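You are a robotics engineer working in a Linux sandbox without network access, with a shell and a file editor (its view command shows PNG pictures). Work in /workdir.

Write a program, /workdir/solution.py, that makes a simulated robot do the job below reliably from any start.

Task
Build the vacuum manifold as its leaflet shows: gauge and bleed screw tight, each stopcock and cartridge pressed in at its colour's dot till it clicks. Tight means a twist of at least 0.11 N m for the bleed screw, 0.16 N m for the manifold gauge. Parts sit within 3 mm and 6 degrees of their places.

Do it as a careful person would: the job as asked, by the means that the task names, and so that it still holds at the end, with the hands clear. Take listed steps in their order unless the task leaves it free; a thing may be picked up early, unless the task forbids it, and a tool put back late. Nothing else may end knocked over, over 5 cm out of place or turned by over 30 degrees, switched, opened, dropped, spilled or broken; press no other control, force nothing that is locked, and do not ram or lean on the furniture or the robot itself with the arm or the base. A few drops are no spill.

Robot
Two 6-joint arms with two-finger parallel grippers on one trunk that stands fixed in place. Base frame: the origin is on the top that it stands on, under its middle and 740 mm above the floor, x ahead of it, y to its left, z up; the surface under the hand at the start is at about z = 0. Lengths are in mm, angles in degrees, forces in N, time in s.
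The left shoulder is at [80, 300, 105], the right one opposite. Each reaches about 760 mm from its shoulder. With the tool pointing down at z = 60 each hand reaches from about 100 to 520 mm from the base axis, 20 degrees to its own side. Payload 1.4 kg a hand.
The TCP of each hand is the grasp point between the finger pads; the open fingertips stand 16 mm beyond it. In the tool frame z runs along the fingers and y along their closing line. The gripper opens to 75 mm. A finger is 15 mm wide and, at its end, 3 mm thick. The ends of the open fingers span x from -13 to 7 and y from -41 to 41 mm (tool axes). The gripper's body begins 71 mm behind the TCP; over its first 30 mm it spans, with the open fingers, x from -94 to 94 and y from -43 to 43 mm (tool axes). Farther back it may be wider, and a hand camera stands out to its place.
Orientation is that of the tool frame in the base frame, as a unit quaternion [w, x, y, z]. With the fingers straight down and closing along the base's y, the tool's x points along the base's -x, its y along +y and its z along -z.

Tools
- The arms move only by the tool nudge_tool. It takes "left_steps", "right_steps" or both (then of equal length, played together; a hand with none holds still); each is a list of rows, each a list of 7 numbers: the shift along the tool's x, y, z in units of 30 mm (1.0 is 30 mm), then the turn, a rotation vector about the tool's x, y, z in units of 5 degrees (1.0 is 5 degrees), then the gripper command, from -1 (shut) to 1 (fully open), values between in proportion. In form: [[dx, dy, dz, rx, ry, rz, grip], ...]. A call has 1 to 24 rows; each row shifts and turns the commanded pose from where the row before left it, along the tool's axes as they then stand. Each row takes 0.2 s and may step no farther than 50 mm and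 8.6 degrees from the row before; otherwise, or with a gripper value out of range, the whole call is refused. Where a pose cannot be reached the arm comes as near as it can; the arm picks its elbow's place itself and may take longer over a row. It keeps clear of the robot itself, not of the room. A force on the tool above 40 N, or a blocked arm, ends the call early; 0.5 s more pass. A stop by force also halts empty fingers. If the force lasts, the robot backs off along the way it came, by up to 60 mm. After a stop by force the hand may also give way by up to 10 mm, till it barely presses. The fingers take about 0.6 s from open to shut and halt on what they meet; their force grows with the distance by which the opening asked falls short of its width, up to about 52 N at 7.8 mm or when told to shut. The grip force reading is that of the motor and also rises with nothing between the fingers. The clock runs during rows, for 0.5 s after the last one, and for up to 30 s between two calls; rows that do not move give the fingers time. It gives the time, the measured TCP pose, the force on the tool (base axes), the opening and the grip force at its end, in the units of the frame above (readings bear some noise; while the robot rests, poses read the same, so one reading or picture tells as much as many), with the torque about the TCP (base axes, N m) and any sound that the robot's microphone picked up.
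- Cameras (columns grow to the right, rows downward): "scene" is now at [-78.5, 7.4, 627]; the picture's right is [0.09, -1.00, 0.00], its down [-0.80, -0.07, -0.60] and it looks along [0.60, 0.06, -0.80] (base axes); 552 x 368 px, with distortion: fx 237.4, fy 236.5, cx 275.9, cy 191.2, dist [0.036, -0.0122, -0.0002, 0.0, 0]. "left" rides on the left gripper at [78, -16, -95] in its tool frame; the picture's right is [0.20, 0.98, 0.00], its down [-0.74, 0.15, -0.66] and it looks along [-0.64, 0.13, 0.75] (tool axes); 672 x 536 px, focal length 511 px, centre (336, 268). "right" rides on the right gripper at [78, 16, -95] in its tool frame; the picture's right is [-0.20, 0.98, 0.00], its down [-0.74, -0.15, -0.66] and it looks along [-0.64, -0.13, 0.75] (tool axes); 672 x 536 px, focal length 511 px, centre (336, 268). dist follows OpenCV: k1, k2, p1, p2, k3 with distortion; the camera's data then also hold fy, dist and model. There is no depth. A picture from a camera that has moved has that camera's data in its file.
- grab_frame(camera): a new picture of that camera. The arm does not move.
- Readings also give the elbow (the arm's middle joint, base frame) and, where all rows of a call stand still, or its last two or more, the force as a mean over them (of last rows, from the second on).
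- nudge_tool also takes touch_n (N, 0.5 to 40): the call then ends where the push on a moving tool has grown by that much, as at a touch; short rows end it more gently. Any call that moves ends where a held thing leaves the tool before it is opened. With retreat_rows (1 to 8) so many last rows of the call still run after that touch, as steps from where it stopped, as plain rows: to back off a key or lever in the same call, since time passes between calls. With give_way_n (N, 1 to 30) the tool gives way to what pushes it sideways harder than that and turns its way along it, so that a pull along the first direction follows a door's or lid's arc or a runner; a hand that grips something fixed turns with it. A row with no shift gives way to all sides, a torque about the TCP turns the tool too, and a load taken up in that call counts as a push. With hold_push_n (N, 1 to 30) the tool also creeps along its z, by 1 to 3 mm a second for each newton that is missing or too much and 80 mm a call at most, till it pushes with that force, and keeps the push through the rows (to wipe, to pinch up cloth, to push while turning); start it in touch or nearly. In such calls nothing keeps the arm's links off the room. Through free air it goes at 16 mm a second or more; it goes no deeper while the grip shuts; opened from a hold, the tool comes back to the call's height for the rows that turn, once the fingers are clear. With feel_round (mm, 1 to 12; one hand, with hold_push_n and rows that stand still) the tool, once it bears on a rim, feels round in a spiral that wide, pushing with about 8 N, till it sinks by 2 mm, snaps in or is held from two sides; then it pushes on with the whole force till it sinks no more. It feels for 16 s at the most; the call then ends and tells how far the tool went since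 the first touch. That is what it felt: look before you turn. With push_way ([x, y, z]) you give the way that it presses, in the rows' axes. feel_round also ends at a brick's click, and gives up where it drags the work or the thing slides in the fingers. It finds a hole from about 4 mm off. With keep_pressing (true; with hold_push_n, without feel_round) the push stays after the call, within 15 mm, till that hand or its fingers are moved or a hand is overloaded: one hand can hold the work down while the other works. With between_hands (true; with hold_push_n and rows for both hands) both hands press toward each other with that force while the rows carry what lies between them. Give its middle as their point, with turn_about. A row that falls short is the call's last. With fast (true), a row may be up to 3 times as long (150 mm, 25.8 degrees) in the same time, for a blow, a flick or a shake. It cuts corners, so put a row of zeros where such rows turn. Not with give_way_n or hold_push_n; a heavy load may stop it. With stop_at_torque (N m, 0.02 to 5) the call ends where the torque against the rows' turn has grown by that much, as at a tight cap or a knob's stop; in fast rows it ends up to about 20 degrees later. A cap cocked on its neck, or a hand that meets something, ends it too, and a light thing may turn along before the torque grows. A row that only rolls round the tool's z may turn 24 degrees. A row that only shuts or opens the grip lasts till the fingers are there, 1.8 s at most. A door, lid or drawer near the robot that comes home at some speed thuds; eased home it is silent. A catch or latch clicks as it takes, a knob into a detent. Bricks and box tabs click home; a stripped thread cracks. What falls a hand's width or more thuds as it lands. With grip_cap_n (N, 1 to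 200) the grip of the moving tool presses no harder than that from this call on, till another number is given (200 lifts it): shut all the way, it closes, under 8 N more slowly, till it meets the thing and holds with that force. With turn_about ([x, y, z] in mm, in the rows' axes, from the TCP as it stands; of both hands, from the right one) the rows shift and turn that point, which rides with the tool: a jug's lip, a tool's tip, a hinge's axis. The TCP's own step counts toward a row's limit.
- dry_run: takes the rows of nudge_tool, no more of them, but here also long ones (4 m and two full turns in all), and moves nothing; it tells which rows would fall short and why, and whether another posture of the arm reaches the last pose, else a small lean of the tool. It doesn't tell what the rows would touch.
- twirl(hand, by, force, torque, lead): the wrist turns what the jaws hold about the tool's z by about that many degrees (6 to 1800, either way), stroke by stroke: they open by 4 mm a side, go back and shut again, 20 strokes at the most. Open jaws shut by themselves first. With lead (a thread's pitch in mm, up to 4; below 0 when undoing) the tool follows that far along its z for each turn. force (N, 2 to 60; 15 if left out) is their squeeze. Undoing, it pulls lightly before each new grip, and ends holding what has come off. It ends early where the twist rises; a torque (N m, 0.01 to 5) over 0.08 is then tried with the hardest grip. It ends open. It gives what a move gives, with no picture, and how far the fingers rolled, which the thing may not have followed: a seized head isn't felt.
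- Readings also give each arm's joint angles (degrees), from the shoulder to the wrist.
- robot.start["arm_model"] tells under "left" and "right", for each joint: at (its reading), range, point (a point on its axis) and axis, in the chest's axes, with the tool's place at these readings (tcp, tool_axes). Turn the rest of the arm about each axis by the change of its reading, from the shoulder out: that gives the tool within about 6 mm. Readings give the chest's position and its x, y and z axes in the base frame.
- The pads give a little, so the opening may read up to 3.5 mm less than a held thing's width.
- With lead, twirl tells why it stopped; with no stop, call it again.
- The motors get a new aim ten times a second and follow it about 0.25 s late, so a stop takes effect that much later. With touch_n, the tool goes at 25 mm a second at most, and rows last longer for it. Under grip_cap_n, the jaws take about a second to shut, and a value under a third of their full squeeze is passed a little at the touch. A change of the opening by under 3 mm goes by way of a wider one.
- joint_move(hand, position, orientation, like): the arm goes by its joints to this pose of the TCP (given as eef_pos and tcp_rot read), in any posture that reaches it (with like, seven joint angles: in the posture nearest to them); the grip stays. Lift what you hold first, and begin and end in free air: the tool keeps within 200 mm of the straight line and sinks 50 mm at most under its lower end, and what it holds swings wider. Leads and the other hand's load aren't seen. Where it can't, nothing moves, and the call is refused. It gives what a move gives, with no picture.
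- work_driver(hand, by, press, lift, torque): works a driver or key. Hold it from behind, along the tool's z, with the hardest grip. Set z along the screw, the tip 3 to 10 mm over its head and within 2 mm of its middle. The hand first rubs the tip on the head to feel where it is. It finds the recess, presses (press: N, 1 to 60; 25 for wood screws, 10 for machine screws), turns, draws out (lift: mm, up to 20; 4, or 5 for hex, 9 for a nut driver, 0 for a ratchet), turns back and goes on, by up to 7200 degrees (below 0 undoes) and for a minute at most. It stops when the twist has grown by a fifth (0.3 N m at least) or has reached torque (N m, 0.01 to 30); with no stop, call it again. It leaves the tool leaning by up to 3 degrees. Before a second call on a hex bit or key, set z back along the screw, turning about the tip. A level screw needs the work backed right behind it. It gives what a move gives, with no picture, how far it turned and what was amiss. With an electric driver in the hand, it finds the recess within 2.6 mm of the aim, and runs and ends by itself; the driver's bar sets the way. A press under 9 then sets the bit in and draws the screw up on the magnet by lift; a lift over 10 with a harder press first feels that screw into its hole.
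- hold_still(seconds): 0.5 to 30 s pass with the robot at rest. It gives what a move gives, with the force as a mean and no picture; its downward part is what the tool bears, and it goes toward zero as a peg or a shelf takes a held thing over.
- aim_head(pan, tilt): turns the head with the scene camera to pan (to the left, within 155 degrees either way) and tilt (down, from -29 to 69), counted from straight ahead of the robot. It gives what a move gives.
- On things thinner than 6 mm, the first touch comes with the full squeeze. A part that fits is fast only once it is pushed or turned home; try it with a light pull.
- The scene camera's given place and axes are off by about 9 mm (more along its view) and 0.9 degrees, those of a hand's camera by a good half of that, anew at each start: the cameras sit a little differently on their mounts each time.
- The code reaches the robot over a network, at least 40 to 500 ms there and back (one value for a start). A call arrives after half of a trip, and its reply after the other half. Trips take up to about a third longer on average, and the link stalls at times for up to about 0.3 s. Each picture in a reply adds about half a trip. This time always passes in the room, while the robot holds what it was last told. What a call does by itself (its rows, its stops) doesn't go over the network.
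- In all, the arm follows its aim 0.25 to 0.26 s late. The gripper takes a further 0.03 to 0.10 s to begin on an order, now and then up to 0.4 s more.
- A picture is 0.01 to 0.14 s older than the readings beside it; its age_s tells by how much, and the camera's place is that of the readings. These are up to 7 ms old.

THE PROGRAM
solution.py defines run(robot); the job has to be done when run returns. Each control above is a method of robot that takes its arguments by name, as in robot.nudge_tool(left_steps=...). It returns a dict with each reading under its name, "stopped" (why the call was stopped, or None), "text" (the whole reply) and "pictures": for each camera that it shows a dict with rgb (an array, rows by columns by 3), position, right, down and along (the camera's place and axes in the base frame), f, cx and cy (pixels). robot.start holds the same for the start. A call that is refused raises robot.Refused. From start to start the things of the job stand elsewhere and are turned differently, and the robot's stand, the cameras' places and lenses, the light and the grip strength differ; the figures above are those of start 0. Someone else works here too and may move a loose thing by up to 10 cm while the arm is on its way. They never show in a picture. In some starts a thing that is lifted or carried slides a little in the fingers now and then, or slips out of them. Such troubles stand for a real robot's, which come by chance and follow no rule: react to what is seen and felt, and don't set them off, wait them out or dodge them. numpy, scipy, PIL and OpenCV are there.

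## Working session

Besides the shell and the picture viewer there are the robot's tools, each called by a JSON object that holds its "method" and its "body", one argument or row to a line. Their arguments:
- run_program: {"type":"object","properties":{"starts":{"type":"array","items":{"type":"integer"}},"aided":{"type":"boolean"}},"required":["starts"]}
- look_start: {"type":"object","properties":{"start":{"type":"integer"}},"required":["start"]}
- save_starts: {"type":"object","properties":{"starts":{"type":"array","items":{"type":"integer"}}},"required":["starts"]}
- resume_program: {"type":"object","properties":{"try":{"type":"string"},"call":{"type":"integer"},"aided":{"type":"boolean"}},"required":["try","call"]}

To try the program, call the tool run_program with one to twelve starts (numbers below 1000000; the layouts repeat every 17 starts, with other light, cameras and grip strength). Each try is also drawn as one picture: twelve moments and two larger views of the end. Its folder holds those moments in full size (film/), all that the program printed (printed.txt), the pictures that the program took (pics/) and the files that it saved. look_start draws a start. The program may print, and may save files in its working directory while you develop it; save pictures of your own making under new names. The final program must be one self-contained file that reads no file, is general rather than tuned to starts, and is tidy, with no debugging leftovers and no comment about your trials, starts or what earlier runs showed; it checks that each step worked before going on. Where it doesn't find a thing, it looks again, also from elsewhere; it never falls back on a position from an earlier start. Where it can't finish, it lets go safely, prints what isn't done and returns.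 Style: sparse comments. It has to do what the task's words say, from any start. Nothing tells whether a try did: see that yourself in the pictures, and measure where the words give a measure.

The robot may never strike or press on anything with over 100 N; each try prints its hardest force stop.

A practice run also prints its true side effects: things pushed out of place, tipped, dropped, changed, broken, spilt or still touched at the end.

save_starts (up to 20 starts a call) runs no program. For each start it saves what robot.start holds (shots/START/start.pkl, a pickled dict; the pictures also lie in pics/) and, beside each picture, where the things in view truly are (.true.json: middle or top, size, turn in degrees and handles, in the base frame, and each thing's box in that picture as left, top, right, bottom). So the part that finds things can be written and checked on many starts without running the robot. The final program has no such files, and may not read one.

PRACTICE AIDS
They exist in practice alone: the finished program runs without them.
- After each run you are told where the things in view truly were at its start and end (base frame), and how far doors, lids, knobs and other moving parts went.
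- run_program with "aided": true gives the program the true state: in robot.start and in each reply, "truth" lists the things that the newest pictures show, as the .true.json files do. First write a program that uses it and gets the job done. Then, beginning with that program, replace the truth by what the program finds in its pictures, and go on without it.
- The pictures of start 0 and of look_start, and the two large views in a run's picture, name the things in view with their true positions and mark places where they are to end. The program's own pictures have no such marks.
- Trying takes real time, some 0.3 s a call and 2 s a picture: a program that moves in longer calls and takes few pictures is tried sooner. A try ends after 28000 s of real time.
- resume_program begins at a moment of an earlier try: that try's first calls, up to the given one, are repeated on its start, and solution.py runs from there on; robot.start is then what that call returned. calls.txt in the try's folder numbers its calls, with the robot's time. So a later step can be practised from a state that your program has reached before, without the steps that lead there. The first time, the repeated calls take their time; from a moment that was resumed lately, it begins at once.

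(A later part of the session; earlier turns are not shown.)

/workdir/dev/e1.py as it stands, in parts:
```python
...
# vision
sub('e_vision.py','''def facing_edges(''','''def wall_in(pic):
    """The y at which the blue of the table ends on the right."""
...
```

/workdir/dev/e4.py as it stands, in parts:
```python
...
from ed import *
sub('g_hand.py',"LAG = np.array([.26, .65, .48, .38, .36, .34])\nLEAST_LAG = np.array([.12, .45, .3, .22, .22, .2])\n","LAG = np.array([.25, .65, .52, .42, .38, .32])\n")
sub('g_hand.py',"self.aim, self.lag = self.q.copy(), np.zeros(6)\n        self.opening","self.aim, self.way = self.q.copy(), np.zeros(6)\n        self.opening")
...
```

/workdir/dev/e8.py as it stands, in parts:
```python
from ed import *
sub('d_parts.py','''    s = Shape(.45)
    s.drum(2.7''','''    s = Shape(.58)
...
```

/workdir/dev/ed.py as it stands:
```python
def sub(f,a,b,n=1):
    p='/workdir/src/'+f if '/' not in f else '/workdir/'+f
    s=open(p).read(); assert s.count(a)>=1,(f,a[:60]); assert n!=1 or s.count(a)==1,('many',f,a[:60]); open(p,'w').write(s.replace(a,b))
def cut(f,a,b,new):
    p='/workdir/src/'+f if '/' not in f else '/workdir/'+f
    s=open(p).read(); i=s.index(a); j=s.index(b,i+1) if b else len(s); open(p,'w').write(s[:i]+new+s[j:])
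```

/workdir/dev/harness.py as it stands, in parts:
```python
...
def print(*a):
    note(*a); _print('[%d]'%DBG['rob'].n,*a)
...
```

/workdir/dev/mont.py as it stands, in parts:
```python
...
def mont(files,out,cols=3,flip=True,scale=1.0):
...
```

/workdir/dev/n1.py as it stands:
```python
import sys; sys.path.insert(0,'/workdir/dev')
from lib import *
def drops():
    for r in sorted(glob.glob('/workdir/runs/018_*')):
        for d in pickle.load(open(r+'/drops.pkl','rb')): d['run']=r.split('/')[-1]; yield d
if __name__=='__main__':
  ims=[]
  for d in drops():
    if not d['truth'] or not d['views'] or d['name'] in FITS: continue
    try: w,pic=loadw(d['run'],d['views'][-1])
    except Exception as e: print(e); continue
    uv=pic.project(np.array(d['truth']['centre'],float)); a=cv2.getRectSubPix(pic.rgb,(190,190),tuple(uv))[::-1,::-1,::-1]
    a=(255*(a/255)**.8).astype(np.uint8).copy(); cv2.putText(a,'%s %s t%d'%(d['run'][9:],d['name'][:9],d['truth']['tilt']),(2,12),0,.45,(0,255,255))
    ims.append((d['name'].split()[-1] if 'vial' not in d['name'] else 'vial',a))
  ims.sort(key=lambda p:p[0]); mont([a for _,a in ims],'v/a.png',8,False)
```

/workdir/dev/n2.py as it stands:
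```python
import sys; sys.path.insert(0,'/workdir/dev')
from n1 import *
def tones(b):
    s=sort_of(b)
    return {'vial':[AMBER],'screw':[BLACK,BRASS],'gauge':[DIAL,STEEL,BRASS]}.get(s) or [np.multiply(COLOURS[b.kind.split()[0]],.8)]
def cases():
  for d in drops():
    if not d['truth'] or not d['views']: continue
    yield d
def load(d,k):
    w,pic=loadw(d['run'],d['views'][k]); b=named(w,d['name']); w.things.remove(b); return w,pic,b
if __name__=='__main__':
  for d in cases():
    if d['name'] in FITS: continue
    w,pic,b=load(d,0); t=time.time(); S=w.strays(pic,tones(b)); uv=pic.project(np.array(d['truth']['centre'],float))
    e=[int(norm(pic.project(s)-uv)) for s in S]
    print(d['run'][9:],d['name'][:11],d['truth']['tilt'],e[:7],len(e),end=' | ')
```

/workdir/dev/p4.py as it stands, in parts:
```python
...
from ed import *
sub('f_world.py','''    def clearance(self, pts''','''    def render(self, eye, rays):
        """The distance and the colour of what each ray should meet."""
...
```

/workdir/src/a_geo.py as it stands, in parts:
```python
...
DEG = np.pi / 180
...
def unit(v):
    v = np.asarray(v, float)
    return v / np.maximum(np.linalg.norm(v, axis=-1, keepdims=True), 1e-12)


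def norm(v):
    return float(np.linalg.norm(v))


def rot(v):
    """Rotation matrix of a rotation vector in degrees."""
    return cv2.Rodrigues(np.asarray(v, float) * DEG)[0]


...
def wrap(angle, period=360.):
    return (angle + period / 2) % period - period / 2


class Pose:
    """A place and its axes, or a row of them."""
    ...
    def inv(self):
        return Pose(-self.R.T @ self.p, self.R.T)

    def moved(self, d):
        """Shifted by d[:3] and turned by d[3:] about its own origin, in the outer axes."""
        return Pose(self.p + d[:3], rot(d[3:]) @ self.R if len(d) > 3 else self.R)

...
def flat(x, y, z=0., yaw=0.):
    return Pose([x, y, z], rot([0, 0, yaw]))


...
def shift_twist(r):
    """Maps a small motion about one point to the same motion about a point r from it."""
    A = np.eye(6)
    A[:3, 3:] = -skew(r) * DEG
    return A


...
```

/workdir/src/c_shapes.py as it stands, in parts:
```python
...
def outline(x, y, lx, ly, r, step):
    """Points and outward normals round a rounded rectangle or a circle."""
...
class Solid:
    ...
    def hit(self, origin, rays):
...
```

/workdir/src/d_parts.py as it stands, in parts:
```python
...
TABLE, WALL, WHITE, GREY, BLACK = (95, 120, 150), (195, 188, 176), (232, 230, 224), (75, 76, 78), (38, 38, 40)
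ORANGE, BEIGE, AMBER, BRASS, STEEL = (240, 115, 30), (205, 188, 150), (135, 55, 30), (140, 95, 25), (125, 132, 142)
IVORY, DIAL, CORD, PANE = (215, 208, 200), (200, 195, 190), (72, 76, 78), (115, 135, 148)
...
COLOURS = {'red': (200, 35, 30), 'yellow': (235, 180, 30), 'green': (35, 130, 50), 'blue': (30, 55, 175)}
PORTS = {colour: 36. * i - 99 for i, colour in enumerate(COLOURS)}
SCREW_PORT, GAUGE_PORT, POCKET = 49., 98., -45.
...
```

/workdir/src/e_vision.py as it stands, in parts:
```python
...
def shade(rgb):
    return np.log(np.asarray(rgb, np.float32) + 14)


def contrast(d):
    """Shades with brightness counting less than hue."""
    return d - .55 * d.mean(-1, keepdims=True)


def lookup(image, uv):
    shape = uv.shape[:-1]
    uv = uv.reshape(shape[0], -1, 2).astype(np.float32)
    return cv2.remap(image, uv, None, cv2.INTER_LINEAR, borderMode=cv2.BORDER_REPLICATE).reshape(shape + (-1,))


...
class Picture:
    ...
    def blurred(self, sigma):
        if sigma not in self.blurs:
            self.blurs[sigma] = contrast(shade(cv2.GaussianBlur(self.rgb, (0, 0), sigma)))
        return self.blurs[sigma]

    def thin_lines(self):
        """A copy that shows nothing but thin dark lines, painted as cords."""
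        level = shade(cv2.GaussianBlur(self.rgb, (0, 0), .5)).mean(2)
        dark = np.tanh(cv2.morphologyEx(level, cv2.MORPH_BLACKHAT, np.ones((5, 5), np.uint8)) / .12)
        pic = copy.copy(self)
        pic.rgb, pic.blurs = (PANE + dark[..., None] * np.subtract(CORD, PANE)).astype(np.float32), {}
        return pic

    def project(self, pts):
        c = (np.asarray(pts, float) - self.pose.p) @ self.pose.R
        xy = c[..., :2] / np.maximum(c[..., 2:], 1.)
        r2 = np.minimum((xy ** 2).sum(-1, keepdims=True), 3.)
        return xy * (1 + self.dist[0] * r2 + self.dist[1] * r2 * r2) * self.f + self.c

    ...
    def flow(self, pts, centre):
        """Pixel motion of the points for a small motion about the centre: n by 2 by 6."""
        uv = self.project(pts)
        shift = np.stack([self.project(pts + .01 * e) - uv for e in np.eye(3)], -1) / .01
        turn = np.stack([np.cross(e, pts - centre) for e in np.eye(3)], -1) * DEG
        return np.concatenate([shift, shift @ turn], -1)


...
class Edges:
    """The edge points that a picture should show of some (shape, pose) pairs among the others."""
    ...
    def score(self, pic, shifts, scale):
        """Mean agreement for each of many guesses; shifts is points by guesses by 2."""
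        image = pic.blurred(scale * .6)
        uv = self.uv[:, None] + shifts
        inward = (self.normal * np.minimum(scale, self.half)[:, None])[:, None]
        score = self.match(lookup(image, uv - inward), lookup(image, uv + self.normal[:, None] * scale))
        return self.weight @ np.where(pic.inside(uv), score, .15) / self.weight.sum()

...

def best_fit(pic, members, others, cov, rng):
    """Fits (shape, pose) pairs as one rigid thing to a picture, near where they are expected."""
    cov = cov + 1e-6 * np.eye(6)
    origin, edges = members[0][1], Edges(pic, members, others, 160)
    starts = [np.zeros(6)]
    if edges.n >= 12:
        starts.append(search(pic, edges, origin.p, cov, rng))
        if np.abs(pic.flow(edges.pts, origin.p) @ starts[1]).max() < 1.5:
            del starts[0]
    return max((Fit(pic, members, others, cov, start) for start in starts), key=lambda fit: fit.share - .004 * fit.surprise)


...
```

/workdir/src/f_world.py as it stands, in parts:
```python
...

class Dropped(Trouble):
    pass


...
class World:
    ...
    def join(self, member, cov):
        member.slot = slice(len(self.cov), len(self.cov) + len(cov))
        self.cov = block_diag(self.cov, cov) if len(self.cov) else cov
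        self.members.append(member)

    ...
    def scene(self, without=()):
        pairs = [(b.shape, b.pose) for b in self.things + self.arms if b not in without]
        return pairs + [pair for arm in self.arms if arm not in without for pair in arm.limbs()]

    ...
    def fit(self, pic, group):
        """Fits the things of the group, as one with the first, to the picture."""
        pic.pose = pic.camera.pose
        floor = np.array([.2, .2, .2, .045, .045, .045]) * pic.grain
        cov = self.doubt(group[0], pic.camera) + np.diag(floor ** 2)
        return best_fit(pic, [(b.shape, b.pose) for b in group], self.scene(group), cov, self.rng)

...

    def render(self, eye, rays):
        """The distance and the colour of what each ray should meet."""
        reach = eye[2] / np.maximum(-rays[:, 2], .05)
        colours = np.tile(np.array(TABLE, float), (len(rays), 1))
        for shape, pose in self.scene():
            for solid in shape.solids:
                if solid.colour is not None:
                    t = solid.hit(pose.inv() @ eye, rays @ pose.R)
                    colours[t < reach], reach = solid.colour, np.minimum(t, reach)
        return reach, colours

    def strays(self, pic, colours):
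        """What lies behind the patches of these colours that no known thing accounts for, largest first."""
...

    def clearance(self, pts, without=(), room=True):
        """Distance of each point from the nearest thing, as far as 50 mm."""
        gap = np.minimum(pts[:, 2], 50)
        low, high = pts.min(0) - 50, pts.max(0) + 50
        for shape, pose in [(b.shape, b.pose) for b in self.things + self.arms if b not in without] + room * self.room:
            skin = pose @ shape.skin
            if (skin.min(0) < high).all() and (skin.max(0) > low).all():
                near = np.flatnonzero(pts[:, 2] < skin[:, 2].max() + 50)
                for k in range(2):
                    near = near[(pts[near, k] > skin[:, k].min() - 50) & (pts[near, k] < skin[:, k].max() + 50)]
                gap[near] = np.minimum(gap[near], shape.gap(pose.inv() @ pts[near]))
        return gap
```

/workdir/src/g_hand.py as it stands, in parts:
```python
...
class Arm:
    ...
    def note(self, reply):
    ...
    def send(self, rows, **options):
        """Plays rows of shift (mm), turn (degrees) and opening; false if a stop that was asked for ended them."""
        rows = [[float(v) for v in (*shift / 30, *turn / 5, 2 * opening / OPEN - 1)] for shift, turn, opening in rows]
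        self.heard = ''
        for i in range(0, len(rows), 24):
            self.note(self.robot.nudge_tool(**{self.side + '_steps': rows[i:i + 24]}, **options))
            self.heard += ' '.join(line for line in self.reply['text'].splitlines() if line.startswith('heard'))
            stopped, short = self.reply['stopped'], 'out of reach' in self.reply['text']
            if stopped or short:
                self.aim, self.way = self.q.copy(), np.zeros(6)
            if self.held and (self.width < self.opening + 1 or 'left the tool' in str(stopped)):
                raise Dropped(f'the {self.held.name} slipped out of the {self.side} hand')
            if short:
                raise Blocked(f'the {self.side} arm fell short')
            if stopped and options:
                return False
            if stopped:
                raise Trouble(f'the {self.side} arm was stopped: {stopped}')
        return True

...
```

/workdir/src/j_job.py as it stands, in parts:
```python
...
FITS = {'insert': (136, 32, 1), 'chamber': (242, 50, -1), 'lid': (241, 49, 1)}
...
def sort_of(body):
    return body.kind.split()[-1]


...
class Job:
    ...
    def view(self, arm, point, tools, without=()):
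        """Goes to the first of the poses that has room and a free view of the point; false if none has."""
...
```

```bash
cd /workdir; cat > /tmp/e2.py <<'EOF'
import sys; sys.path.insert(0,'/workdir/dev')
from ed import *
sub('e_vision.py','''def best_fit(pic,''','''def recognise(pic, shape, poses, motions, others, cov, rng):
    """Fits, best first, of a shape that lies about at one of many poses; the motions are tried for each."""
    found = []
    for pose in poses:
        edges = Edges(pic, [(shape, pose)], [], 56)
        if edges.n >= 20:
            shifts = (pic.flow(edges.pts, pose.p) @ motions.T).transpose(0, 2, 1)
            scores = edges.score(pic, shifts, 4.5 if pic.grain == 1 else 1.5)
            found.append((scores.max(), pose.moved(motions[scores.argmax()])))
    best = sorted(found, key=lambda pair: -pair[0])[:14]
    return sorted((best_fit(pic, [(shape, pose)], others, cov(pose), rng) for _, pose in best),
                  key=lambda fit: -fit.share * min(fit.count, 60))


def best_fit(pic,''')
EOF
python /tmp/e2.py; cat > dev/n4.py <<'EOF'
import sys; sys.path.insert(0,'/workdir/dev')
from n2 import *
def attitudes(spins):
    for tilt in (0,14,28,42,54,66,78,90,104,120,140,160,180):
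        count=max(1,round(26*np.sin(tilt*DEG)))
        for i,j in itertools.product(range(count),range(spins)):
            yield rot([0,0,360*i/count])@rot([0,tilt,0])@rot([0,0,360*j/spins])
def suspects(w,pic,b,spot):
    shape=b.shape; ray=unit(spot-pic.pose.p); mid=Z*shape.skin[:,2].max()*.62
    poses=[]
    for R in attitudes(5 if sort_of(b)=='stopcock' else 1):
        up=-((shape.skin-mid)@R[2]).min()
        poses.append(Pose(spot+ray*up/ray[2]-R@mid,R))
    g=np.arange(-18,19,2.4); across=pic.pose.R[:,:2]
    motions=np.array([[*across@[u,v],0,0,0] for u in g for v in g])
    def cov(pose):
        A=shift_twist(-pose.R@mid)
        C=block_diag(4*np.eye(3)+100*np.outer(ray,ray),pose.R@np.diag([49,49,400*(sort_of(b)=='stopcock')+.01])@pose.R.T)
        return A@C@A.T
    return recognise(pic,shape,poses,motions,w.scene(),cov,w.rng)
if __name__=='__main__':
  k=int(sys.argv[1])
  for i,d in enumerate(cases()):
    if d['name'] in FITS or i%2!=k: continue
    w,pic,b=load(d,0); t=time.time(); S=w.strays(pic,tones(b))[:4]; c=np.array(d['truth']['centre'],float)
    out=[]
    for s in S:
        f=suspects(w,pic,b,s)
        if f:
            f=f[0]; m=f.pose@(Z*b.shape.skin[:,2].max()/2); ray=unit(c-pic.pose.p)
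            out.append('%.2f n%d e%.0f/%.0f t%.0f'%(f.share,f.count,norm(np.cross(m-c,ray)),(m-c)@ray,f.pose.tilt))
    print(d['run'][9:],d['name'][:11],d['truth']['tilt'],'|',' | '.join(out),'%.0fs'%(time.time()-t),flush=True)
EOF
(OMP_NUM_THREADS=1 python dev/n4.py 0 > /tmp/o0 2>&1 &  OMP_NUM_THREADS=1 python dev/n4.py 1 > /tmp/o1 2>&1; wait); cat /tmp/o0 /tmp/o1 | sort -k2
```

```text
10 blue stopco 90 | 0.76 n86 e2/-3 t87 13s
3 gauge 0 | 0.65 n52 e285/100 t61 | 0.55 n34 e196/144 t56 | 0.91 n89 e1/2 t1 | 0.69 n59 e240/185 t64 17s
12 gauge 0 | 0.69 n61 e249/143 t58 | 0.68 n61 e194/150 t63 | 0.68 n42 e210/52 t45 | 0.98 n95 e1/1 t0 17s
7 gauge 23 | 0.70 n62 e210/142 t58 | 0.26 n20 e179/50 t50 | 0.99 n67 e7/4 t34 | 0.30 n26 e116/-36 t63 18s
14 gauge 50 | 0.64 n17 e455/317 t87 | 0.97 n97 e0/4 t49 | 0.50 n43 e163/-13 t44 | 0.78 n52 e377/142 t65 17s
10 gauge 50 | 0.72 n61 e316/235 t65 | 0.69 n48 e245/120 t46 | 1.00 n106 e2/2 t50 | 0.48 n30 e102/10 t44 15s
10 green cartr 87 | 0.89 n46 e2/30 t82 4s
13 green stopc 90 | 0.83 n88 e6/-6 t85 11s
7 green stopc 90 | 0.87 n80 e4/4 t89 17s
12 red cartrid 87 | 0.91 n89 e3/1 t86 6s
0 red stopcoc 105 | 0.55 n46 e303/98 t9 | 0.91 n70 e3/-10 t102 | 0.56 n36 e53/22 t131 32s
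3 red stopcoc 90 | 0.89 n86 e5/-2 t97 14s
14 screw 0 | 0.43 n20 e330/174 t90 | 0.64 n35 e208/114 t148 | 0.65 n40 e265/151 t152 | 0.88 n21 e273/124 t141 13s
0 screw 0 | 0.49 n24 e222/120 t101 | 0.91 n42 e5/4 t50 | 0.59 n27 e283/166 t47 | 0.49 n18 e188/13 t129 12s
10 screw 0 | 0.70 n32 e312/199 t70 | 1.00 n46 e2/-0 t2 | 0.39 n16 e105/10 t54 | 0.90 n18 e164/55 t122 10s
7 screw 0 | 0.87 n39 e200/19 t118 | 0.89 n41 e2/-9 t26 | 0.29 n19 e197/97 t75 | 0.54 n25 e208/152 t60 14s
13 screw 180 | 0.77 n33 e4/-4 t174 | 0.38 n20 e466/235 t114 | 0.39 n18 e143/-25 t123 | 0.42 n20 e260/113 t49 13s
12 screw 56 | 0.83 n38 e172/16 t119 | 0.58 n30 e194/16 t73 | 0.76 n35 e107/20 t57 | 0.70 n32 e300/161 t51 12s
3 screw 90 | 0.97 n28 e129/-108 t51 | 0.54 n14 e419/-208 t90 | 0.82 n18 e288/-118 t70 | 0.36 n23 e304/-140 t13 18s
13 vial 1 0 | 0.99 n81 e2/-1 t179 | 0.79 n45 e139/-75 t138 8s
7 vial 1 0 | 0.99 n81 e2/14 t96 | 0.75 n51 e78/-58 t69 | 0.94 n59 e110/-56 t141 13s
0 vial 1 0 | 0.99 n81 e2/2 t0 | 0.76 n61 e61/-38 t160 | 0.86 n42 e175/-5 t136 | 0.61 n51 e145/2 t90 17s
14 vial 1 105 | 1.00 n60 e1/19 t103 5s
10 vial 1 64 | 1.00 n78 e4/0 t79 5s
12 vial 1 77 | 0.90 n71 e107/-15 t41 | 1.00 n63 e1/11 t102 | 0.98 n49 e99/-15 t32 14s
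3 vial 1 90 | 1.00 n82 e1/13 t95 4s
14 vial 2 0 | 0.88 n65 e172/10 t44 | 1.00 n61 e7/-5 t161 | 0.87 n70 e150/-17 t121 15s
12 vial 2 0 | 0.99 n69 e171/56 t146 | 0.95 n63 e145/-10 t137 | 0.77 n63 e122/-44 t143 | 1.00 n68 e40/14 t72 18s
10 vial 2 0 | 0.99 n81 e117/14 t147 | 1.00 n82 e2/-1 t178 | 0.98 n80 e201/45 t57 | 1.00 n82 e223/69 t118 18s
0 vial 2 0 | 0.99 n81 e124/33 t146 | 0.98 n80 e172/13 t57 | 0.99 n66 e1/4 t176 | 1.00 n78 e228/67 t62 17s
3 vial 2 107 | 1.00 n77 e1/10 t103 | 0.93 n40 e198/6 t132 | 0.85 n70 e75/-70 t24 | 0.94 n64 e149/-0 t135 19s
7 vial 2 90 | 1.00 n63 e1/1 t88 | 0.99 n69 e42/-17 t143 11s
13 yellow cart 0 | 0.89 n84 e4/6 t0 5s
7 yellow cart 27 | 0.94 n63 e1/1 t28 5s
3 yellow cart 88 | 0.92 n89 e2/-5 t84 6s
14 yellow stop 103 | 0.88 n82 e4/-11 t106 12s
12 yellow stop 90 | 0.93 n71 e3/-9 t138 12s
```

```bash
cd /workdir; cat > dev/n5.py <<'EOF'
import sys; sys.path.insert(0,'/workdir/dev')
from n2 import *
want=[tuple(a.split(':')) for a in sys.argv[1:]]
ims=[]
for d in cases():
    if (d['run'][9:],d['name']) not in want: continue
    w,pic,b=load(d,0); S=w.strays(pic,tones(b)); a=(255*(pic.rgb/255)**.8).astype(np.uint8)[:,:,::-1].copy()
    for i,s in enumerate(S):
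        uv=tuple(pic.project(s).astype(int)); cv2.circle(a,uv,12,(0,255,255),1); cv2.putText(a,str(i),uv,0,.6,(0,255,0),2)
    cv2.circle(a,tuple(pic.project(np.array(d['truth']['centre'],float)).astype(int)),30,(0,0,255),1)
    ims.append(a)
mont(ims,'v/a.png',2,False)
EOF
python dev/n5.py '10:vial 2' 14:screw 12:screw 3:screw
```

```text
(no output)
```

View /workdir/v/a.png

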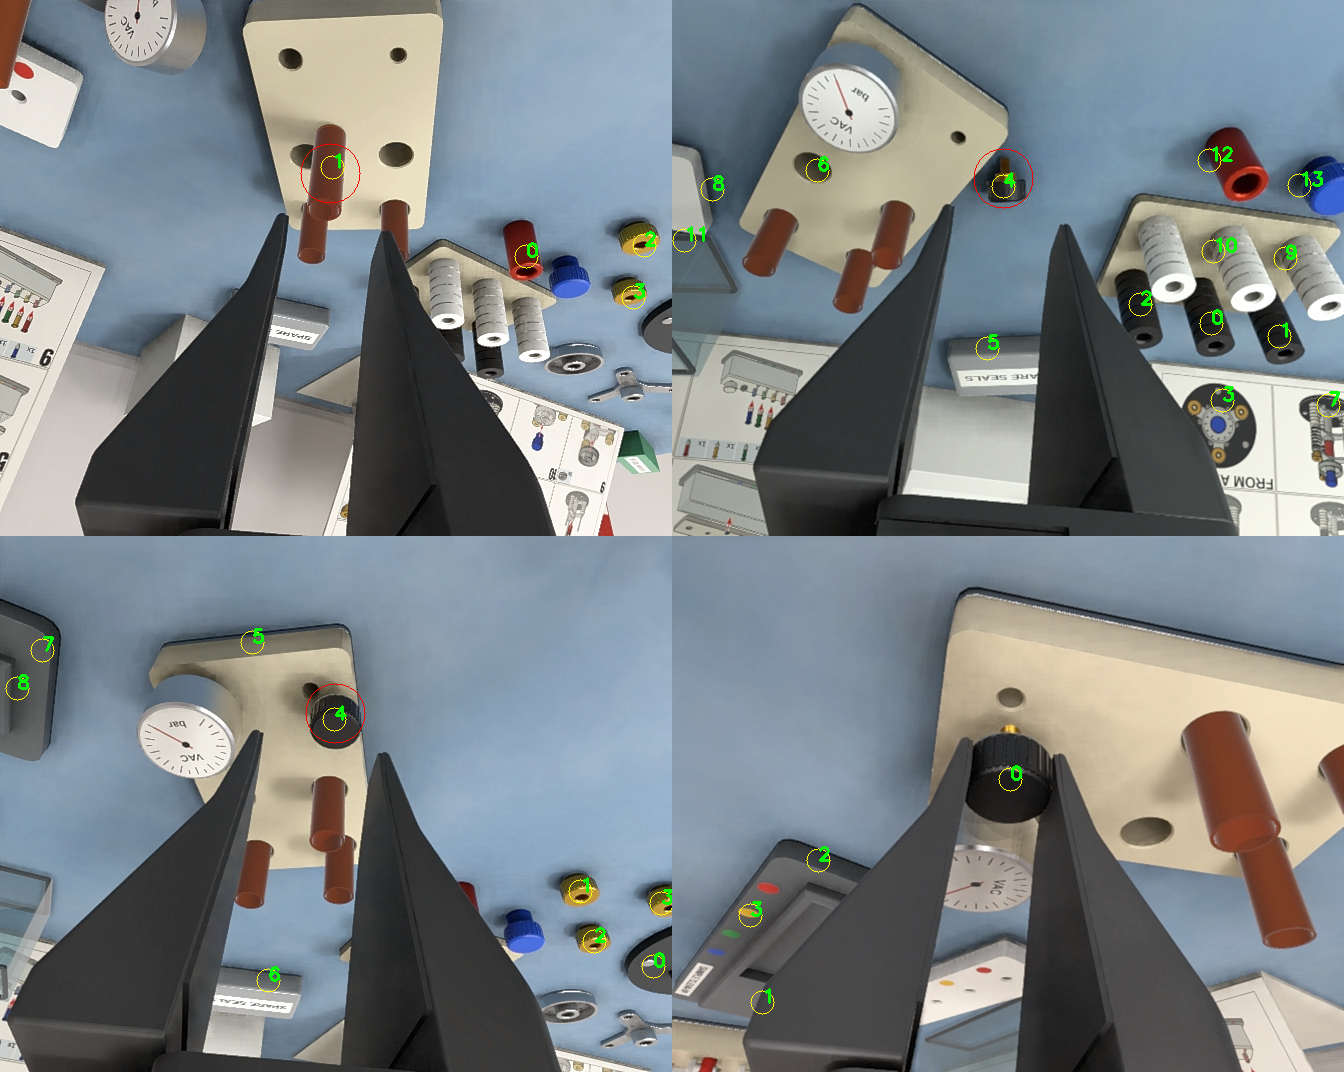

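```bash
cd /workdir; cat > dev/n6.py <<'EOF'
import sys; sys.path.insert(0,'/workdir/dev')
from n2 import *
ims=[]
for d in cases():
    if 'vial' not in d['name'] or d['truth']['tilt']<30: continue
    print(d['run'],d['truth'])
    for k in (-2,-1):
        w,pic,b=load(d,k)
        uv=pic.project(np.array(d['truth']['centre'],float)); a=cv2.getRectSubPix(pic.rgb,(150,150),tuple(uv))[:,:,::-1]
        a=cv2.resize((255*(a/255)**.8).astype(np.uint8),None,fx=2,fy=2,interpolation=cv2.INTER_CUBIC); cv2.putText(a,'%s %s t%d'%(d['run'][9:],d['name'][:9],d['truth']['tilt']),(2,12),0,.45,(0,255,255))
        ims.append(a)
mont(ims,'v/a.png',5,False)
EOF
python dev/n6.py | cut -c1-260
```

```text
018_start10 {'name': 'amber vial', 'centre': [321.0, 122.0, 19.0], 'size': [18.0, 18.0, 55.0], 'yaw': -85.0, 'tilt': 64, 'foot_top_z': [-2.0, 41.0]}
018_start12 {'name': 'amber vial', 'centre': [287.0, -7.0, 25.0], 'size': [18.0, 18.0, 55.0], 'yaw': -109.0, 'tilt': 77, 'foot_top_z': [7.0, 43.0]}
018_start14 {'name': 'amber vial', 'centre': [364.0, -10.0, 15.0], 'size': [18.0, 18.0, 55.0], 'yaw': 73.0, 'tilt': 105, 'foot_top_z': [-3.0, 34.0]}
018_start3 {'name': 'amber vial', 'centre': [412.0, 209.0, 9.0], 'size': [18.0, 18.0, 55.0], 'yaw': -113.0, 'tilt': 90, 'foot_top_z': [-4.0, 21.0]}
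018_start3 {'name': 'amber vial', 'centre': [263.0, 59.0, 23.0], 'size': [18.0, 18.0, 55.0], 'yaw': -88.0, 'tilt': 107, 'foot_top_z': [5.0, 42.0]}
018_start7 {'name': 'amber vial', 'centre': [371.0, 16.0, 9.0], 'size': [18.0, 18.0, 55.0], 'yaw': -177.0, 'tilt': 90, 'foot_top_z': [-4.0, 21.0]}
```

View /workdir/v/a.png

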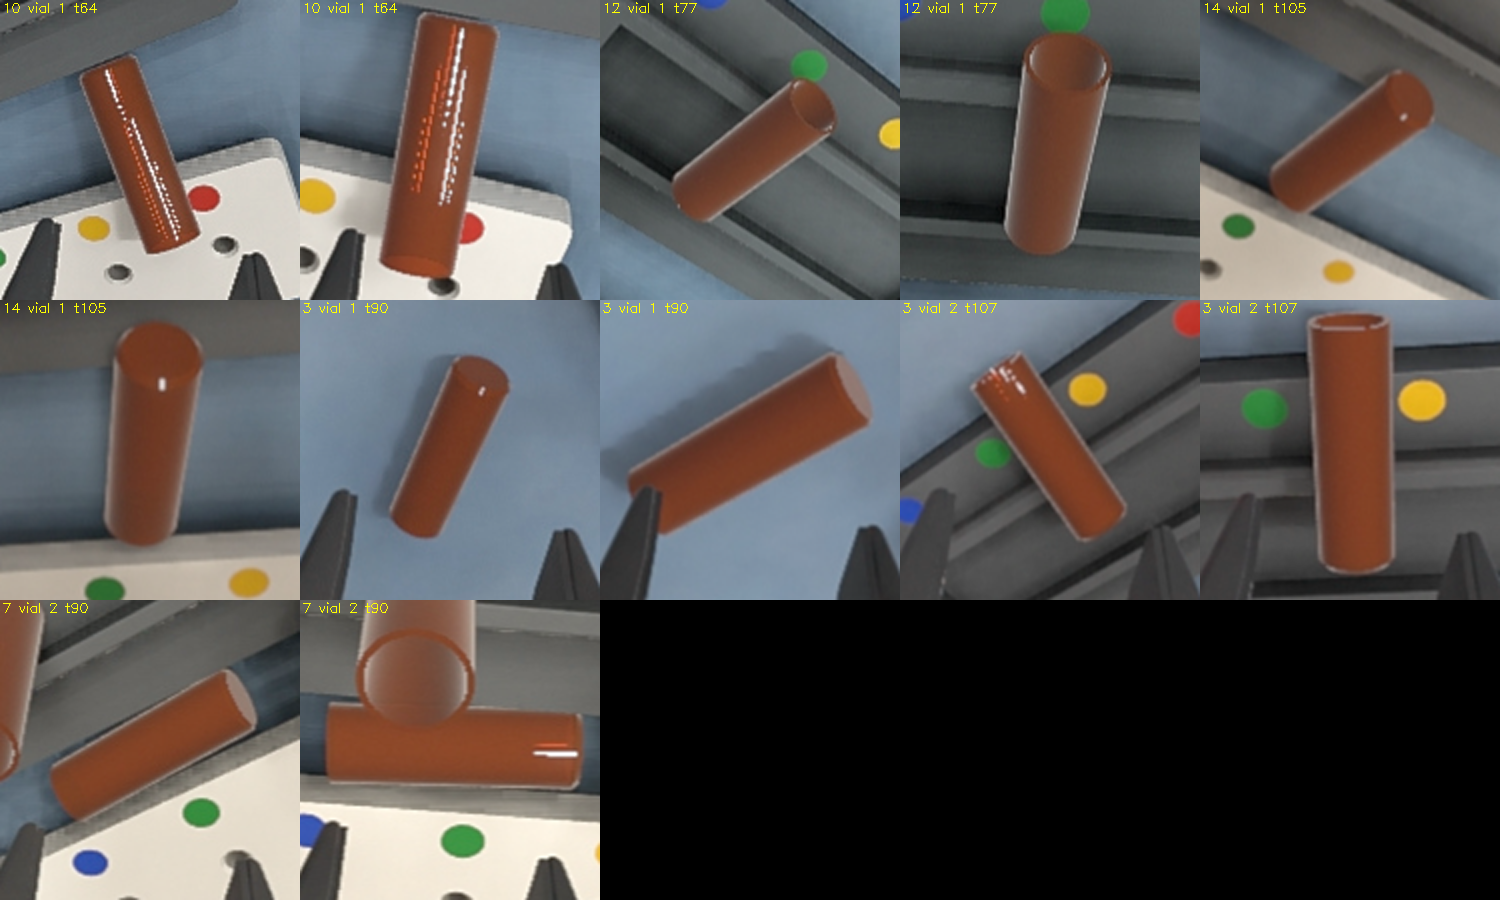

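```bash
cd /workdir; cat > /tmp/e3.py <<'EOF'
import sys; sys.path.insert(0,'/workdir/dev')
from ed import *
cut('e_vision.py','def recognise(','def best_fit(','')
cut('f_world.py','    def render(self','    def clearance(','')
sub('f_world.py','class Dropped(Trouble):','class Lost(Trouble):')
sub('g_hand.py','raise Dropped(','raise Lost(')
EOF
python /tmp/e3.py; cat > src/h_find.py <<'EOF'


# ---------------------------------------------------------------- a part that has got away

def render(scene, eye, rays):
    """The distance and the colour of what each ray should meet."""
    reach = eye[2] / np.maximum(-rays[:, 2], .05)
    colours = np.tile(np.array(TABLE, float), (len(rays), 1))
    for shape, pose in scene:
        for solid in shape.solids:
            if solid.colour is not None:
                t = solid.hit(pose.inv() @ eye, rays @ pose.R)
                colours[t < reach], reach = solid.colour, np.minimum(t, reach)
    return reach, colours


class Finder:
    """Makes out a part, lying in any way, in pictures whose other things are known."""

    def __init__(self, world, part):
        self.world, self.shape, self.sort = world, part.shape, sort_of(part)
        self.middle = Z * self.shape.skin[:, 2].max() * .62
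        self.tones = TONES.get(self.sort) or [np.multiply(COLOURS.get(part.kind.split()[0], WHITE), .8)]

    def strays(self, pic):
        """What lies behind the patches of the part's colours that no known thing accounts for, largest first."""
        uv = np.stack(np.meshgrid(*(np.arange(2., n, 4) for n in pic.size)), -1)
        rays = pic.rays(uv.reshape(-1, 2))
        reach, due = render(pic.others, pic.pose.p, rays)
        due, seen = due.reshape(*uv.shape[:2], 3), lookup(pic.blurred(1.2), uv)
        seen = seen - np.median(seen[(due == TABLE).all(2)].mean(1) - contrast(shade(TABLE)).mean())

        def unlike(colour):
            d = seen - contrast(shade(colour))
            return np.linalg.norm(d - .4 * d.mean(2, keepdims=True), axis=2)
        known = np.min([np.where(cv2.dilate((due == c).all(2).astype(np.uint8), np.ones((5, 5))), unlike(c), 9)
                        for c in np.unique(due.reshape(-1, 3), axis=0)], axis=0)
        own = np.min([unlike(c) for c in self.tones], axis=0)
        x, y, z = (pic.pose.p + rays * reach[:, None]).T.reshape(3, *own.shape)
        odd = (own < known - .08) & (own < .55) & (reach.reshape(own.shape) > 150) & (x < 620) & (y < self.world.wall + 845)
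        _, labels = cv2.connectedComponents(cv2.morphologyEx(odd.astype(np.uint8), cv2.MORPH_OPEN, np.ones((2, 2))))
        sizes = np.bincount(labels.ravel(), (known - own).ravel() * (reach / 250) ** 2)[1:]
        for label in 1 + np.argsort(-sizes)[:min((sizes > 4).sum(), 5)]:
            ray = unit(rays[labels.ravel() == label].mean(0))
            yield pic.pose.p + ray * (np.median(z[labels == label]) - pic.pose.p[2]) / ray[2]

    def tumbled(self, pic, spot):
        """Fits of a small part that lies in front of the spot."""
        ray, poses = unit(spot - pic.pose.p), []
        for tilt in (0, 14, 28, 42, 54, 66, 78, 90, 104, 120, 140, 160, 180):
            count = max(1, round(26 * np.sin(tilt * DEG)))
            for i, spin in itertools.product(range(count), range(0, 360, 72 if self.sort == 'stopcock' else 360)):
                R = rot([0, 0, 360 * i / count]) @ rot([0, tilt, 0]) @ rot([0, 0, spin])
                poses.append(Pose(spot - ray * ((self.shape.skin - self.middle) @ R[2]).min() / ray[2] - R @ self.middle, R))
        steps = np.arange(-18, 19, 2.4)
        return self.recognise(pic, poses, [[*pic.pose.R @ [u, v, 0], 0, 0, 0] for u in steps for v in steps])

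    def resting(self, pic, near):
        """Fits of a long part that rests, on whatever is there, about below a pose."""
        middle, steps = near.p * [1, 1, 0], np.arange(-270, 271, 3.)
        eye = middle + Z * 1e6
        rays = unit(np.stack(np.meshgrid(steps, steps, -1e6, indexing='ij'), -1).reshape(-1, 3))
        relief = (eye[2] + rays[:, 2] * render(self.world.scene(self.world.arms), eye, rays)[0]).reshape(len(steps), -1)
        foot, poses = outline(0, 0, *FITS[self.sort][:2], 0, 3)[0], []
        tilts = np.array([rot([roll, pitch, 0]) for roll in range(-24, 25, 4) for pitch in range(-24, 25)])
        for dx, dy, turn in itertools.product(range(-100, 101, 20), range(-100, 101, 20), range(-50, 51, 10)):
            at = flat(dx, dy, 0, near.yaw + turn)
            heights = (relief[tuple(((at @ foot)[:, :2].T / 3 + 90.5).astype(int))] - tilts[:, 2] @ foot.T).max(1)
            poses.append(at.moved(middle) @ Pose(Z * heights.min(), tilts[heights.argmin()]))
        steps = np.arange(-8, 9, 4)
        motions = [[dx, dy, 0, 0, 0, turn] for dx in steps for dy in steps for turn in (-4, -2, 0, 2, 4)]
        return self.recognise(pic.thin_lines() if self.sort == 'chamber' else pic, poses, motions)

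    def spread(self, pic, pose):
        ray, A = unit(pose.p - pic.pose.p), shift_twist(-pose.R @ self.middle)
        turns = (6, 3, 3) if self.sort in FITS else (7, 7, 20 if self.sort == 'stopcock' else .1)
        return A @ block_diag(9 * np.eye(3) + 120 * np.outer(ray, ray), pose.R @ np.diag(turns) ** 2 @ pose.R.T) @ A.T

    def recognise(self, pic, poses, motions):
        """The best of many poses, each tried with some small motions, as (share, pose) pairs."""
        found, motions = [], np.array(motions, float)
        for pose in poses:
            edges = Edges(pic, [(self.shape, pose)], [], 56)
            if edges.n >= 20:
                shifts = (pic.flow(edges.pts, pose.p) @ motions.T).transpose(0, 2, 1)
                scores = edges.score(pic, shifts, 4.5 if pic.grain == 1 else 1.5)
                found.append((scores.max(), pose.moved(motions[scores.argmax()])))
        found.sort(key=lambda pair: -pair[0])
        return self.ranked([pic], [pose for _, pose in found[:14]])

    def ranked(self, pics, poses):
        return sorted((self.fit(pics, pose) for pose in poses), key=lambda pair: -pair[0])

    def fit(self, pics, pose):
        """Fits one pose to all the pictures; gives the share of the edges that they show, and the pose."""
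        cov, shares = self.spread(pics[0], pose), []
        for pic in pics * min(len(pics), 2):
            fit = best_fit(pic, [(self.shape, pose)], pic.others, cov, self.world.rng)
            if fit.count:
                pose, cov = fit.pose, np.linalg.inv(np.linalg.inv(cov) + fit.info) + np.diag([.4, .4, .4, .2, .2, .2]) ** 2
            shares.append(fit.share * min(fit.count / 36, 1))
        return np.mean(shares[-len(pics):]), pose

    def mouth(self, pics, pose):
        """The pose of a vial with its open end on top, or None if no picture faces an end."""
        ends = [pose, pose @ Pose(Z * 55, rot([180, 0, 0]))]
        facing, i, pic = max(((unit(pic.pose.p - end @ (Z * 55)) @ end.R[:, 2], i, pic)
                              for i, end in enumerate(ends) for pic in pics), key=lambda view: view[0])
        disc = ends[i] @ np.vstack([outline(0, 0, 2 * r, 2 * r, r, 1)[0] + Z * 55 for r in (2, 4, 5.2, 6.4)])
        low, high = np.percentile(lookup(pic.blurred(.6), pic.project(disc)[None])[0], (8, 92), axis=0)
        note('mouth', facing, i, '%.3f' % norm(high - low))
        return None if facing < .42 else ends[i if norm(high - low) > .07 else 1 - i]
EOF
cat >> /tmp/e4.py <<'EOF'
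import sys; sys.path.insert(0,'/workdir/dev')
from ed import *
sub('d_parts.py',"PORTS = {","TONES = {'vial': [AMBER], 'screw': [BLACK, BRASS], 'gauge': [DIAL, STEEL, BRASS]}\nPORTS = {")
EOF
python /tmp/e4.py; cat > dev/n4.py <<'EOF'
import sys; sys.path.insert(0,'/workdir/dev')
from n2 import *
k=int(sys.argv[1]); only=sys.argv[2:] 
for i,d in enumerate(cases()):
    if i%2!=k or len(d['views'])<2 or only and not any(o in d['name'] for o in only): continue
    t=time.time(); c=np.array(d['truth']['centre'],float); pics=[]
    for v in (-2,-1):
        w,pic,b=load(d,v); pic.others=w.scene(); pic.pose=pic.camera.pose; pics.append(pic)
    F=Finder(w,b); out=[]
    def show(s,p): return '%.2f e%.0f t%.0f'%(s,norm(p@(Z*b.shape.skin[:,2].max()/2)-c),p.tilt)
    if d['name'] in FITS:
        ws=pickle.load(open(f"/workdir/runs/{d['run']}/drops.pkl",'rb'))
        cam=[m for m in w.members if getattr(m,'kind','')=='camera' and getattr(m.parent,'kind','')=='head'][0]
        sp=Picture(d['after'],cam,9.); sp.others=w.scene(w.arms)
        g=F.resting(sp,Pose(*d['at'])); out.append(show(*g[0]))
        r=F.ranked(pics,[p for _,p in g[:6]]); out.append('joint '+show(*r[0])+' yaw %.0f'%wrap(r[0][1].yaw-d['truth']['yaw'],180))
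    else:
      for s in F.strays(pics[0]):
        g=F.tumbled(pics[0],s)
        if not g or g[0][0]<.6: continue
        m=g[0][1]@F.middle; ray=unit(m-pics[1].pose.p)
        g2=F.tumbled(pics[1],m+ray*(s[2]-m[2])/ray[2])
        r=F.ranked(pics,[p for _,p in g[:7]])+F.ranked(pics[::-1],[p for _,p in g2[:7]]); r.sort(key=lambda p:-p[0])
        out.append(show(*g[0])+' => '+show(*r[0]))
        if 'vial' in d['name'] and r[0][0]>.8: p=F.mouth(pics,r[0][1]); out.append('mouth %s'%(p and round(p.tilt)))
    print(d['run'][9:],d['name'][:11],d['truth']['tilt'],'|',' | '.join(out),'%.0fs'%(time.time()-t),flush=True)
EOF
(OMP_NUM_THREADS=1 python dev/n4.py 0 > /tmp/o0 2>&1 &  OMP_NUM_THREADS=1 python dev/n4.py 1 > /tmp/o1 2>&1; wait); cat /tmp/o0 /tmp/o1 | awk '/^ +mouth/{m=m" ["$2,$4"]";next}{print $0 m; m=""}' | sed -E 's/([0-9]\.[0-9]{2})[0-9]{4,}/\1/g' | sort -k2
```

```text
Still running in the background as job /tmp/bash_jobs.1000/01554a34b9fc (pid 5891).
```

```bash
cd /workdir; sleep 200; cat /tmp/o0 /tmp/o1 | awk '/^ +mouth/{m=m" ["$2,$4"]";next}{print $0 m; m=""}' | sed -E 's/([0-9]\.[0-9]{2})[0-9]{4,}/\1/g' | sort -k2; grep -h "pressed" runs/019_*/notes.txt | awk '{k=$3; s=($0~/snap/); n[k" "s]++}END{for(k in n)print k,n[k]}' | sort -n
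```

```text
3.5 0 103
4 0 106
13 1 78awk: cmd. line:1: /^ +mouth/{m=m" ["$2,$4"]";next}{print $0 m; m=""}
awk: cmd. line:1:                     ^ syntax error
```

```bash
cd /workdir; cat > dev/show4.py <<'EOF'
import re
out=[]
for f in('/tmp/o0','/tmp/o1'):
    m=''
    for l in open(f):
        l=l.rstrip()
        if l.strip().startswith('mouth'): a=l.split(); m+=' [%.2f %s]'%(float(a[1]),a[3])
        else: out.append(l+m); m=''
print('\n'.join(sorted(out,key=lambda l:(re.sub(r'(red|green|blue|yellow) ','',l).split()[1:2]))))
EOF
python dev/show4.py; grep -h "pressed" runs/019_*/notes.txt | python -c "
import sys,collections
print(collections.Counter((l.split()[2],'snap' in l) for l in sys.stdin))"; ls src
```

```text
13 yellow cart 0 | 0.91 e6 t1 => 0.91 e5 t1 15s
7 yellow cart 27 | 0.94 e1 t28 => 0.95 e2 t27 15s
3 yellow cart 88 | 0.91 e6 t82 => 0.93 e4 t86 16s
10 green cartr 87 | 0.88 e31 t82 => 0.88 e6 t90 17s
12 red cartrid 87 | 0.92 e3 t86 => 0.90 e3 t86 19s
0 chamber 0 | 0.74 e3 t3 | joint 0.94 e1 t0 yaw -0 25s
12 gauge 0 | 0.74 e278 t53 => 0.64 e292 t62 | 0.72 e215 t118 => 0.34 e217 t116 | 0.98 e2 t0 => 0.99 e2 t0 | 0.80 e288 t63 => 0.73 e270 t57 76s
14 gauge 50 | 0.97 e4 t49 => 0.97 e2 t49 | 0.70 e382 t73 => 0.51 e467 t69 | 0.64 e550 t127 => 0.31 e557 t78 37s
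7 gauge 23 | 0.71 e254 t58 => 0.51 e262 t57 | 0.98 e11 t41 => 0.93 e3 t33 45s
10 gauge 50 | 0.71 e414 t69 => 0.37 e434 t66 | 0.74 e265 t57 => 0.64 e292 t52 | 1.00 e3 t50 => 0.99 e3 t50 | 0.69 e120 t43 => 0.48 e97 t57 62s
3 gauge 0 | 0.70 e335 t62 => 0.33 e338 t63 | 0.67 e245 t60 => 0.49 e254 t60 | 0.89 e2 t1 => 0.91 e1 t1 | 0.70 e271 t110 => 0.36 e313 t70 53s
12 insert 0 | 1.00 e5 t2 | joint 0.92 e1 t1 yaw -0 16s
7 insert 0 | 1.00 e1 t2 | joint 0.91 e0 t1 yaw -1 18s
10 lid 14 | 0.82 e3 t11 | joint 0.89 e3 t14 yaw -1 21s
3 lid 17 | 0.75 e1 t15 | joint 0.82 e1 t17 yaw -0 14s
13 screw 180 | 0.78 e11 t34 => 0.55 e3 t179 25s
0 screw 0 | 0.91 e7 t48 => 0.91 e2 t3 28s
12 screw 56 | 0.83 e8 t45 => 0.81 e3 t48 32s
7 screw 0 | 0.89 e6 t117 => 0.88 e9 t167 | 0.78 e179 t15 => 0.68 e202 t56 25s
14 yellow stop 103 | 0.85 e14 t107 => 0.87 e5 t102 28s
13 green stopc 90 | 0.84 e8 t85 => 0.82 e17 t92 36s
7 green stopc 90 | 0.89 e5 t82 => 0.87 e4 t86 24s
10 blue stopco 90 | 0.75 e3 t88 => 0.73 e5 t91 37s
0 red stopcoc 105 | 0.91 e8 t100 => 0.80 e5 t107 46s
3 red stopcoc 90 | 0.90 e7 t80 => 0.89 e5 t93 24s
0 vial 1 0 | 1.00 e21 t178 => 1.00 e2 t0 | mouth 0 | 0.76 e72 t160 => 0.39 e77 t43 | 0.95 e159 t42 => 0.36 e171 t72 | 0.82 e163 t135 => 0.45 e170 t135 47s [0.78 0.430]
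10 vial 2 0 | 0.99 e3 t178 => 0.99 e3 t179 | mouth 1 19s [0.77 0.443]
12 vial 1 77 | 0.97 e119 t39 => 0.85 e105 t42 | mouth 42 | 1.00 e13 t99 => 1.00 e3 t77 | mouth 77 | 0.98 e102 t26 => 0.49 e104 t34 46s [0.98 1.647] [0.69 0.387]
14 vial 1 105 | 1.00 e23 t75 => 1.00 e3 t105 | mouth 75 12s [0.70 0.091]
14 vial 2 0 | 1.00 e9 t161 => 1.00 e2 t177 | mouth 3 | 0.81 e140 t144 => 0.47 e153 t115 19s [0.80 0.452]
3 vial 2 107 | 1.00 e10 t103 => 1.00 e6 t105 | mouth None | 1.00 e216 t117 => 0.81 e212 t106 | mouth 74 | 1.00 e98 t29 => 0.49 e100 t151 | 0.96 e145 t46 => 0.48 e150 t47 | 0.88 e41 t57 => 0.69 e39 t59 55s [0.24 0.642] [0.83 0.147]
7 vial 1 0 | 1.00 e18 t180 => 1.00 e1 t179 | mouth 1 | 0.75 e97 t70 => 0.69 e82 t27 | 0.89 e126 t23 => 0.44 e124 t166 30s [0.77 0.441]
0 vial 2 0 | 0.98 e5 t0 => 0.99 e3 t180 | mouth 0 17s [0.76 0.513]
10 vial 1 64 | 1.00 e4 t79 => 1.00 e3 t63 | mouth None 16s [0.02 0.234]
12 vial 2 0 | 0.99 e180 t146 => 0.94 e185 t73 | mouth 73 | 0.95 e143 t42 => 0.42 e141 t43 | 0.79 e119 t36 => 0.37 e129 t145 | 1.00 e50 t136 => 1.00 e45 t77 | mouth 77 54s [0.93 0.522] [0.61 0.358]
13 vial 1 0 | 1.00 e13 t177 => 0.99 e3 t180 | mouth 0 | 0.93 e159 t117 => 0.46 e158 t112 25s [0.78 0.503]
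3 vial 1 90 | 1.00 e13 t95 => 0.99 e2 t90 | mouth 90 14s [0.49 0.539]
7 vial 2 90 | 1.00 e2 t88 => 1.00 e2 t90 | mouth None | 1.00 e54 t2 => 0.99 e60 t1 | mouth 1 26s [0.25 0.207] [0.85 0.465]
Counter({('4', False): 106, ('3.5', False): 103, ('13', True): 78})
a_geo.py
b_arm.py
c_shapes.py
d_parts.py
e_vision.py
f_world.py
g_hand.py
h_find.py
j_job.py
```

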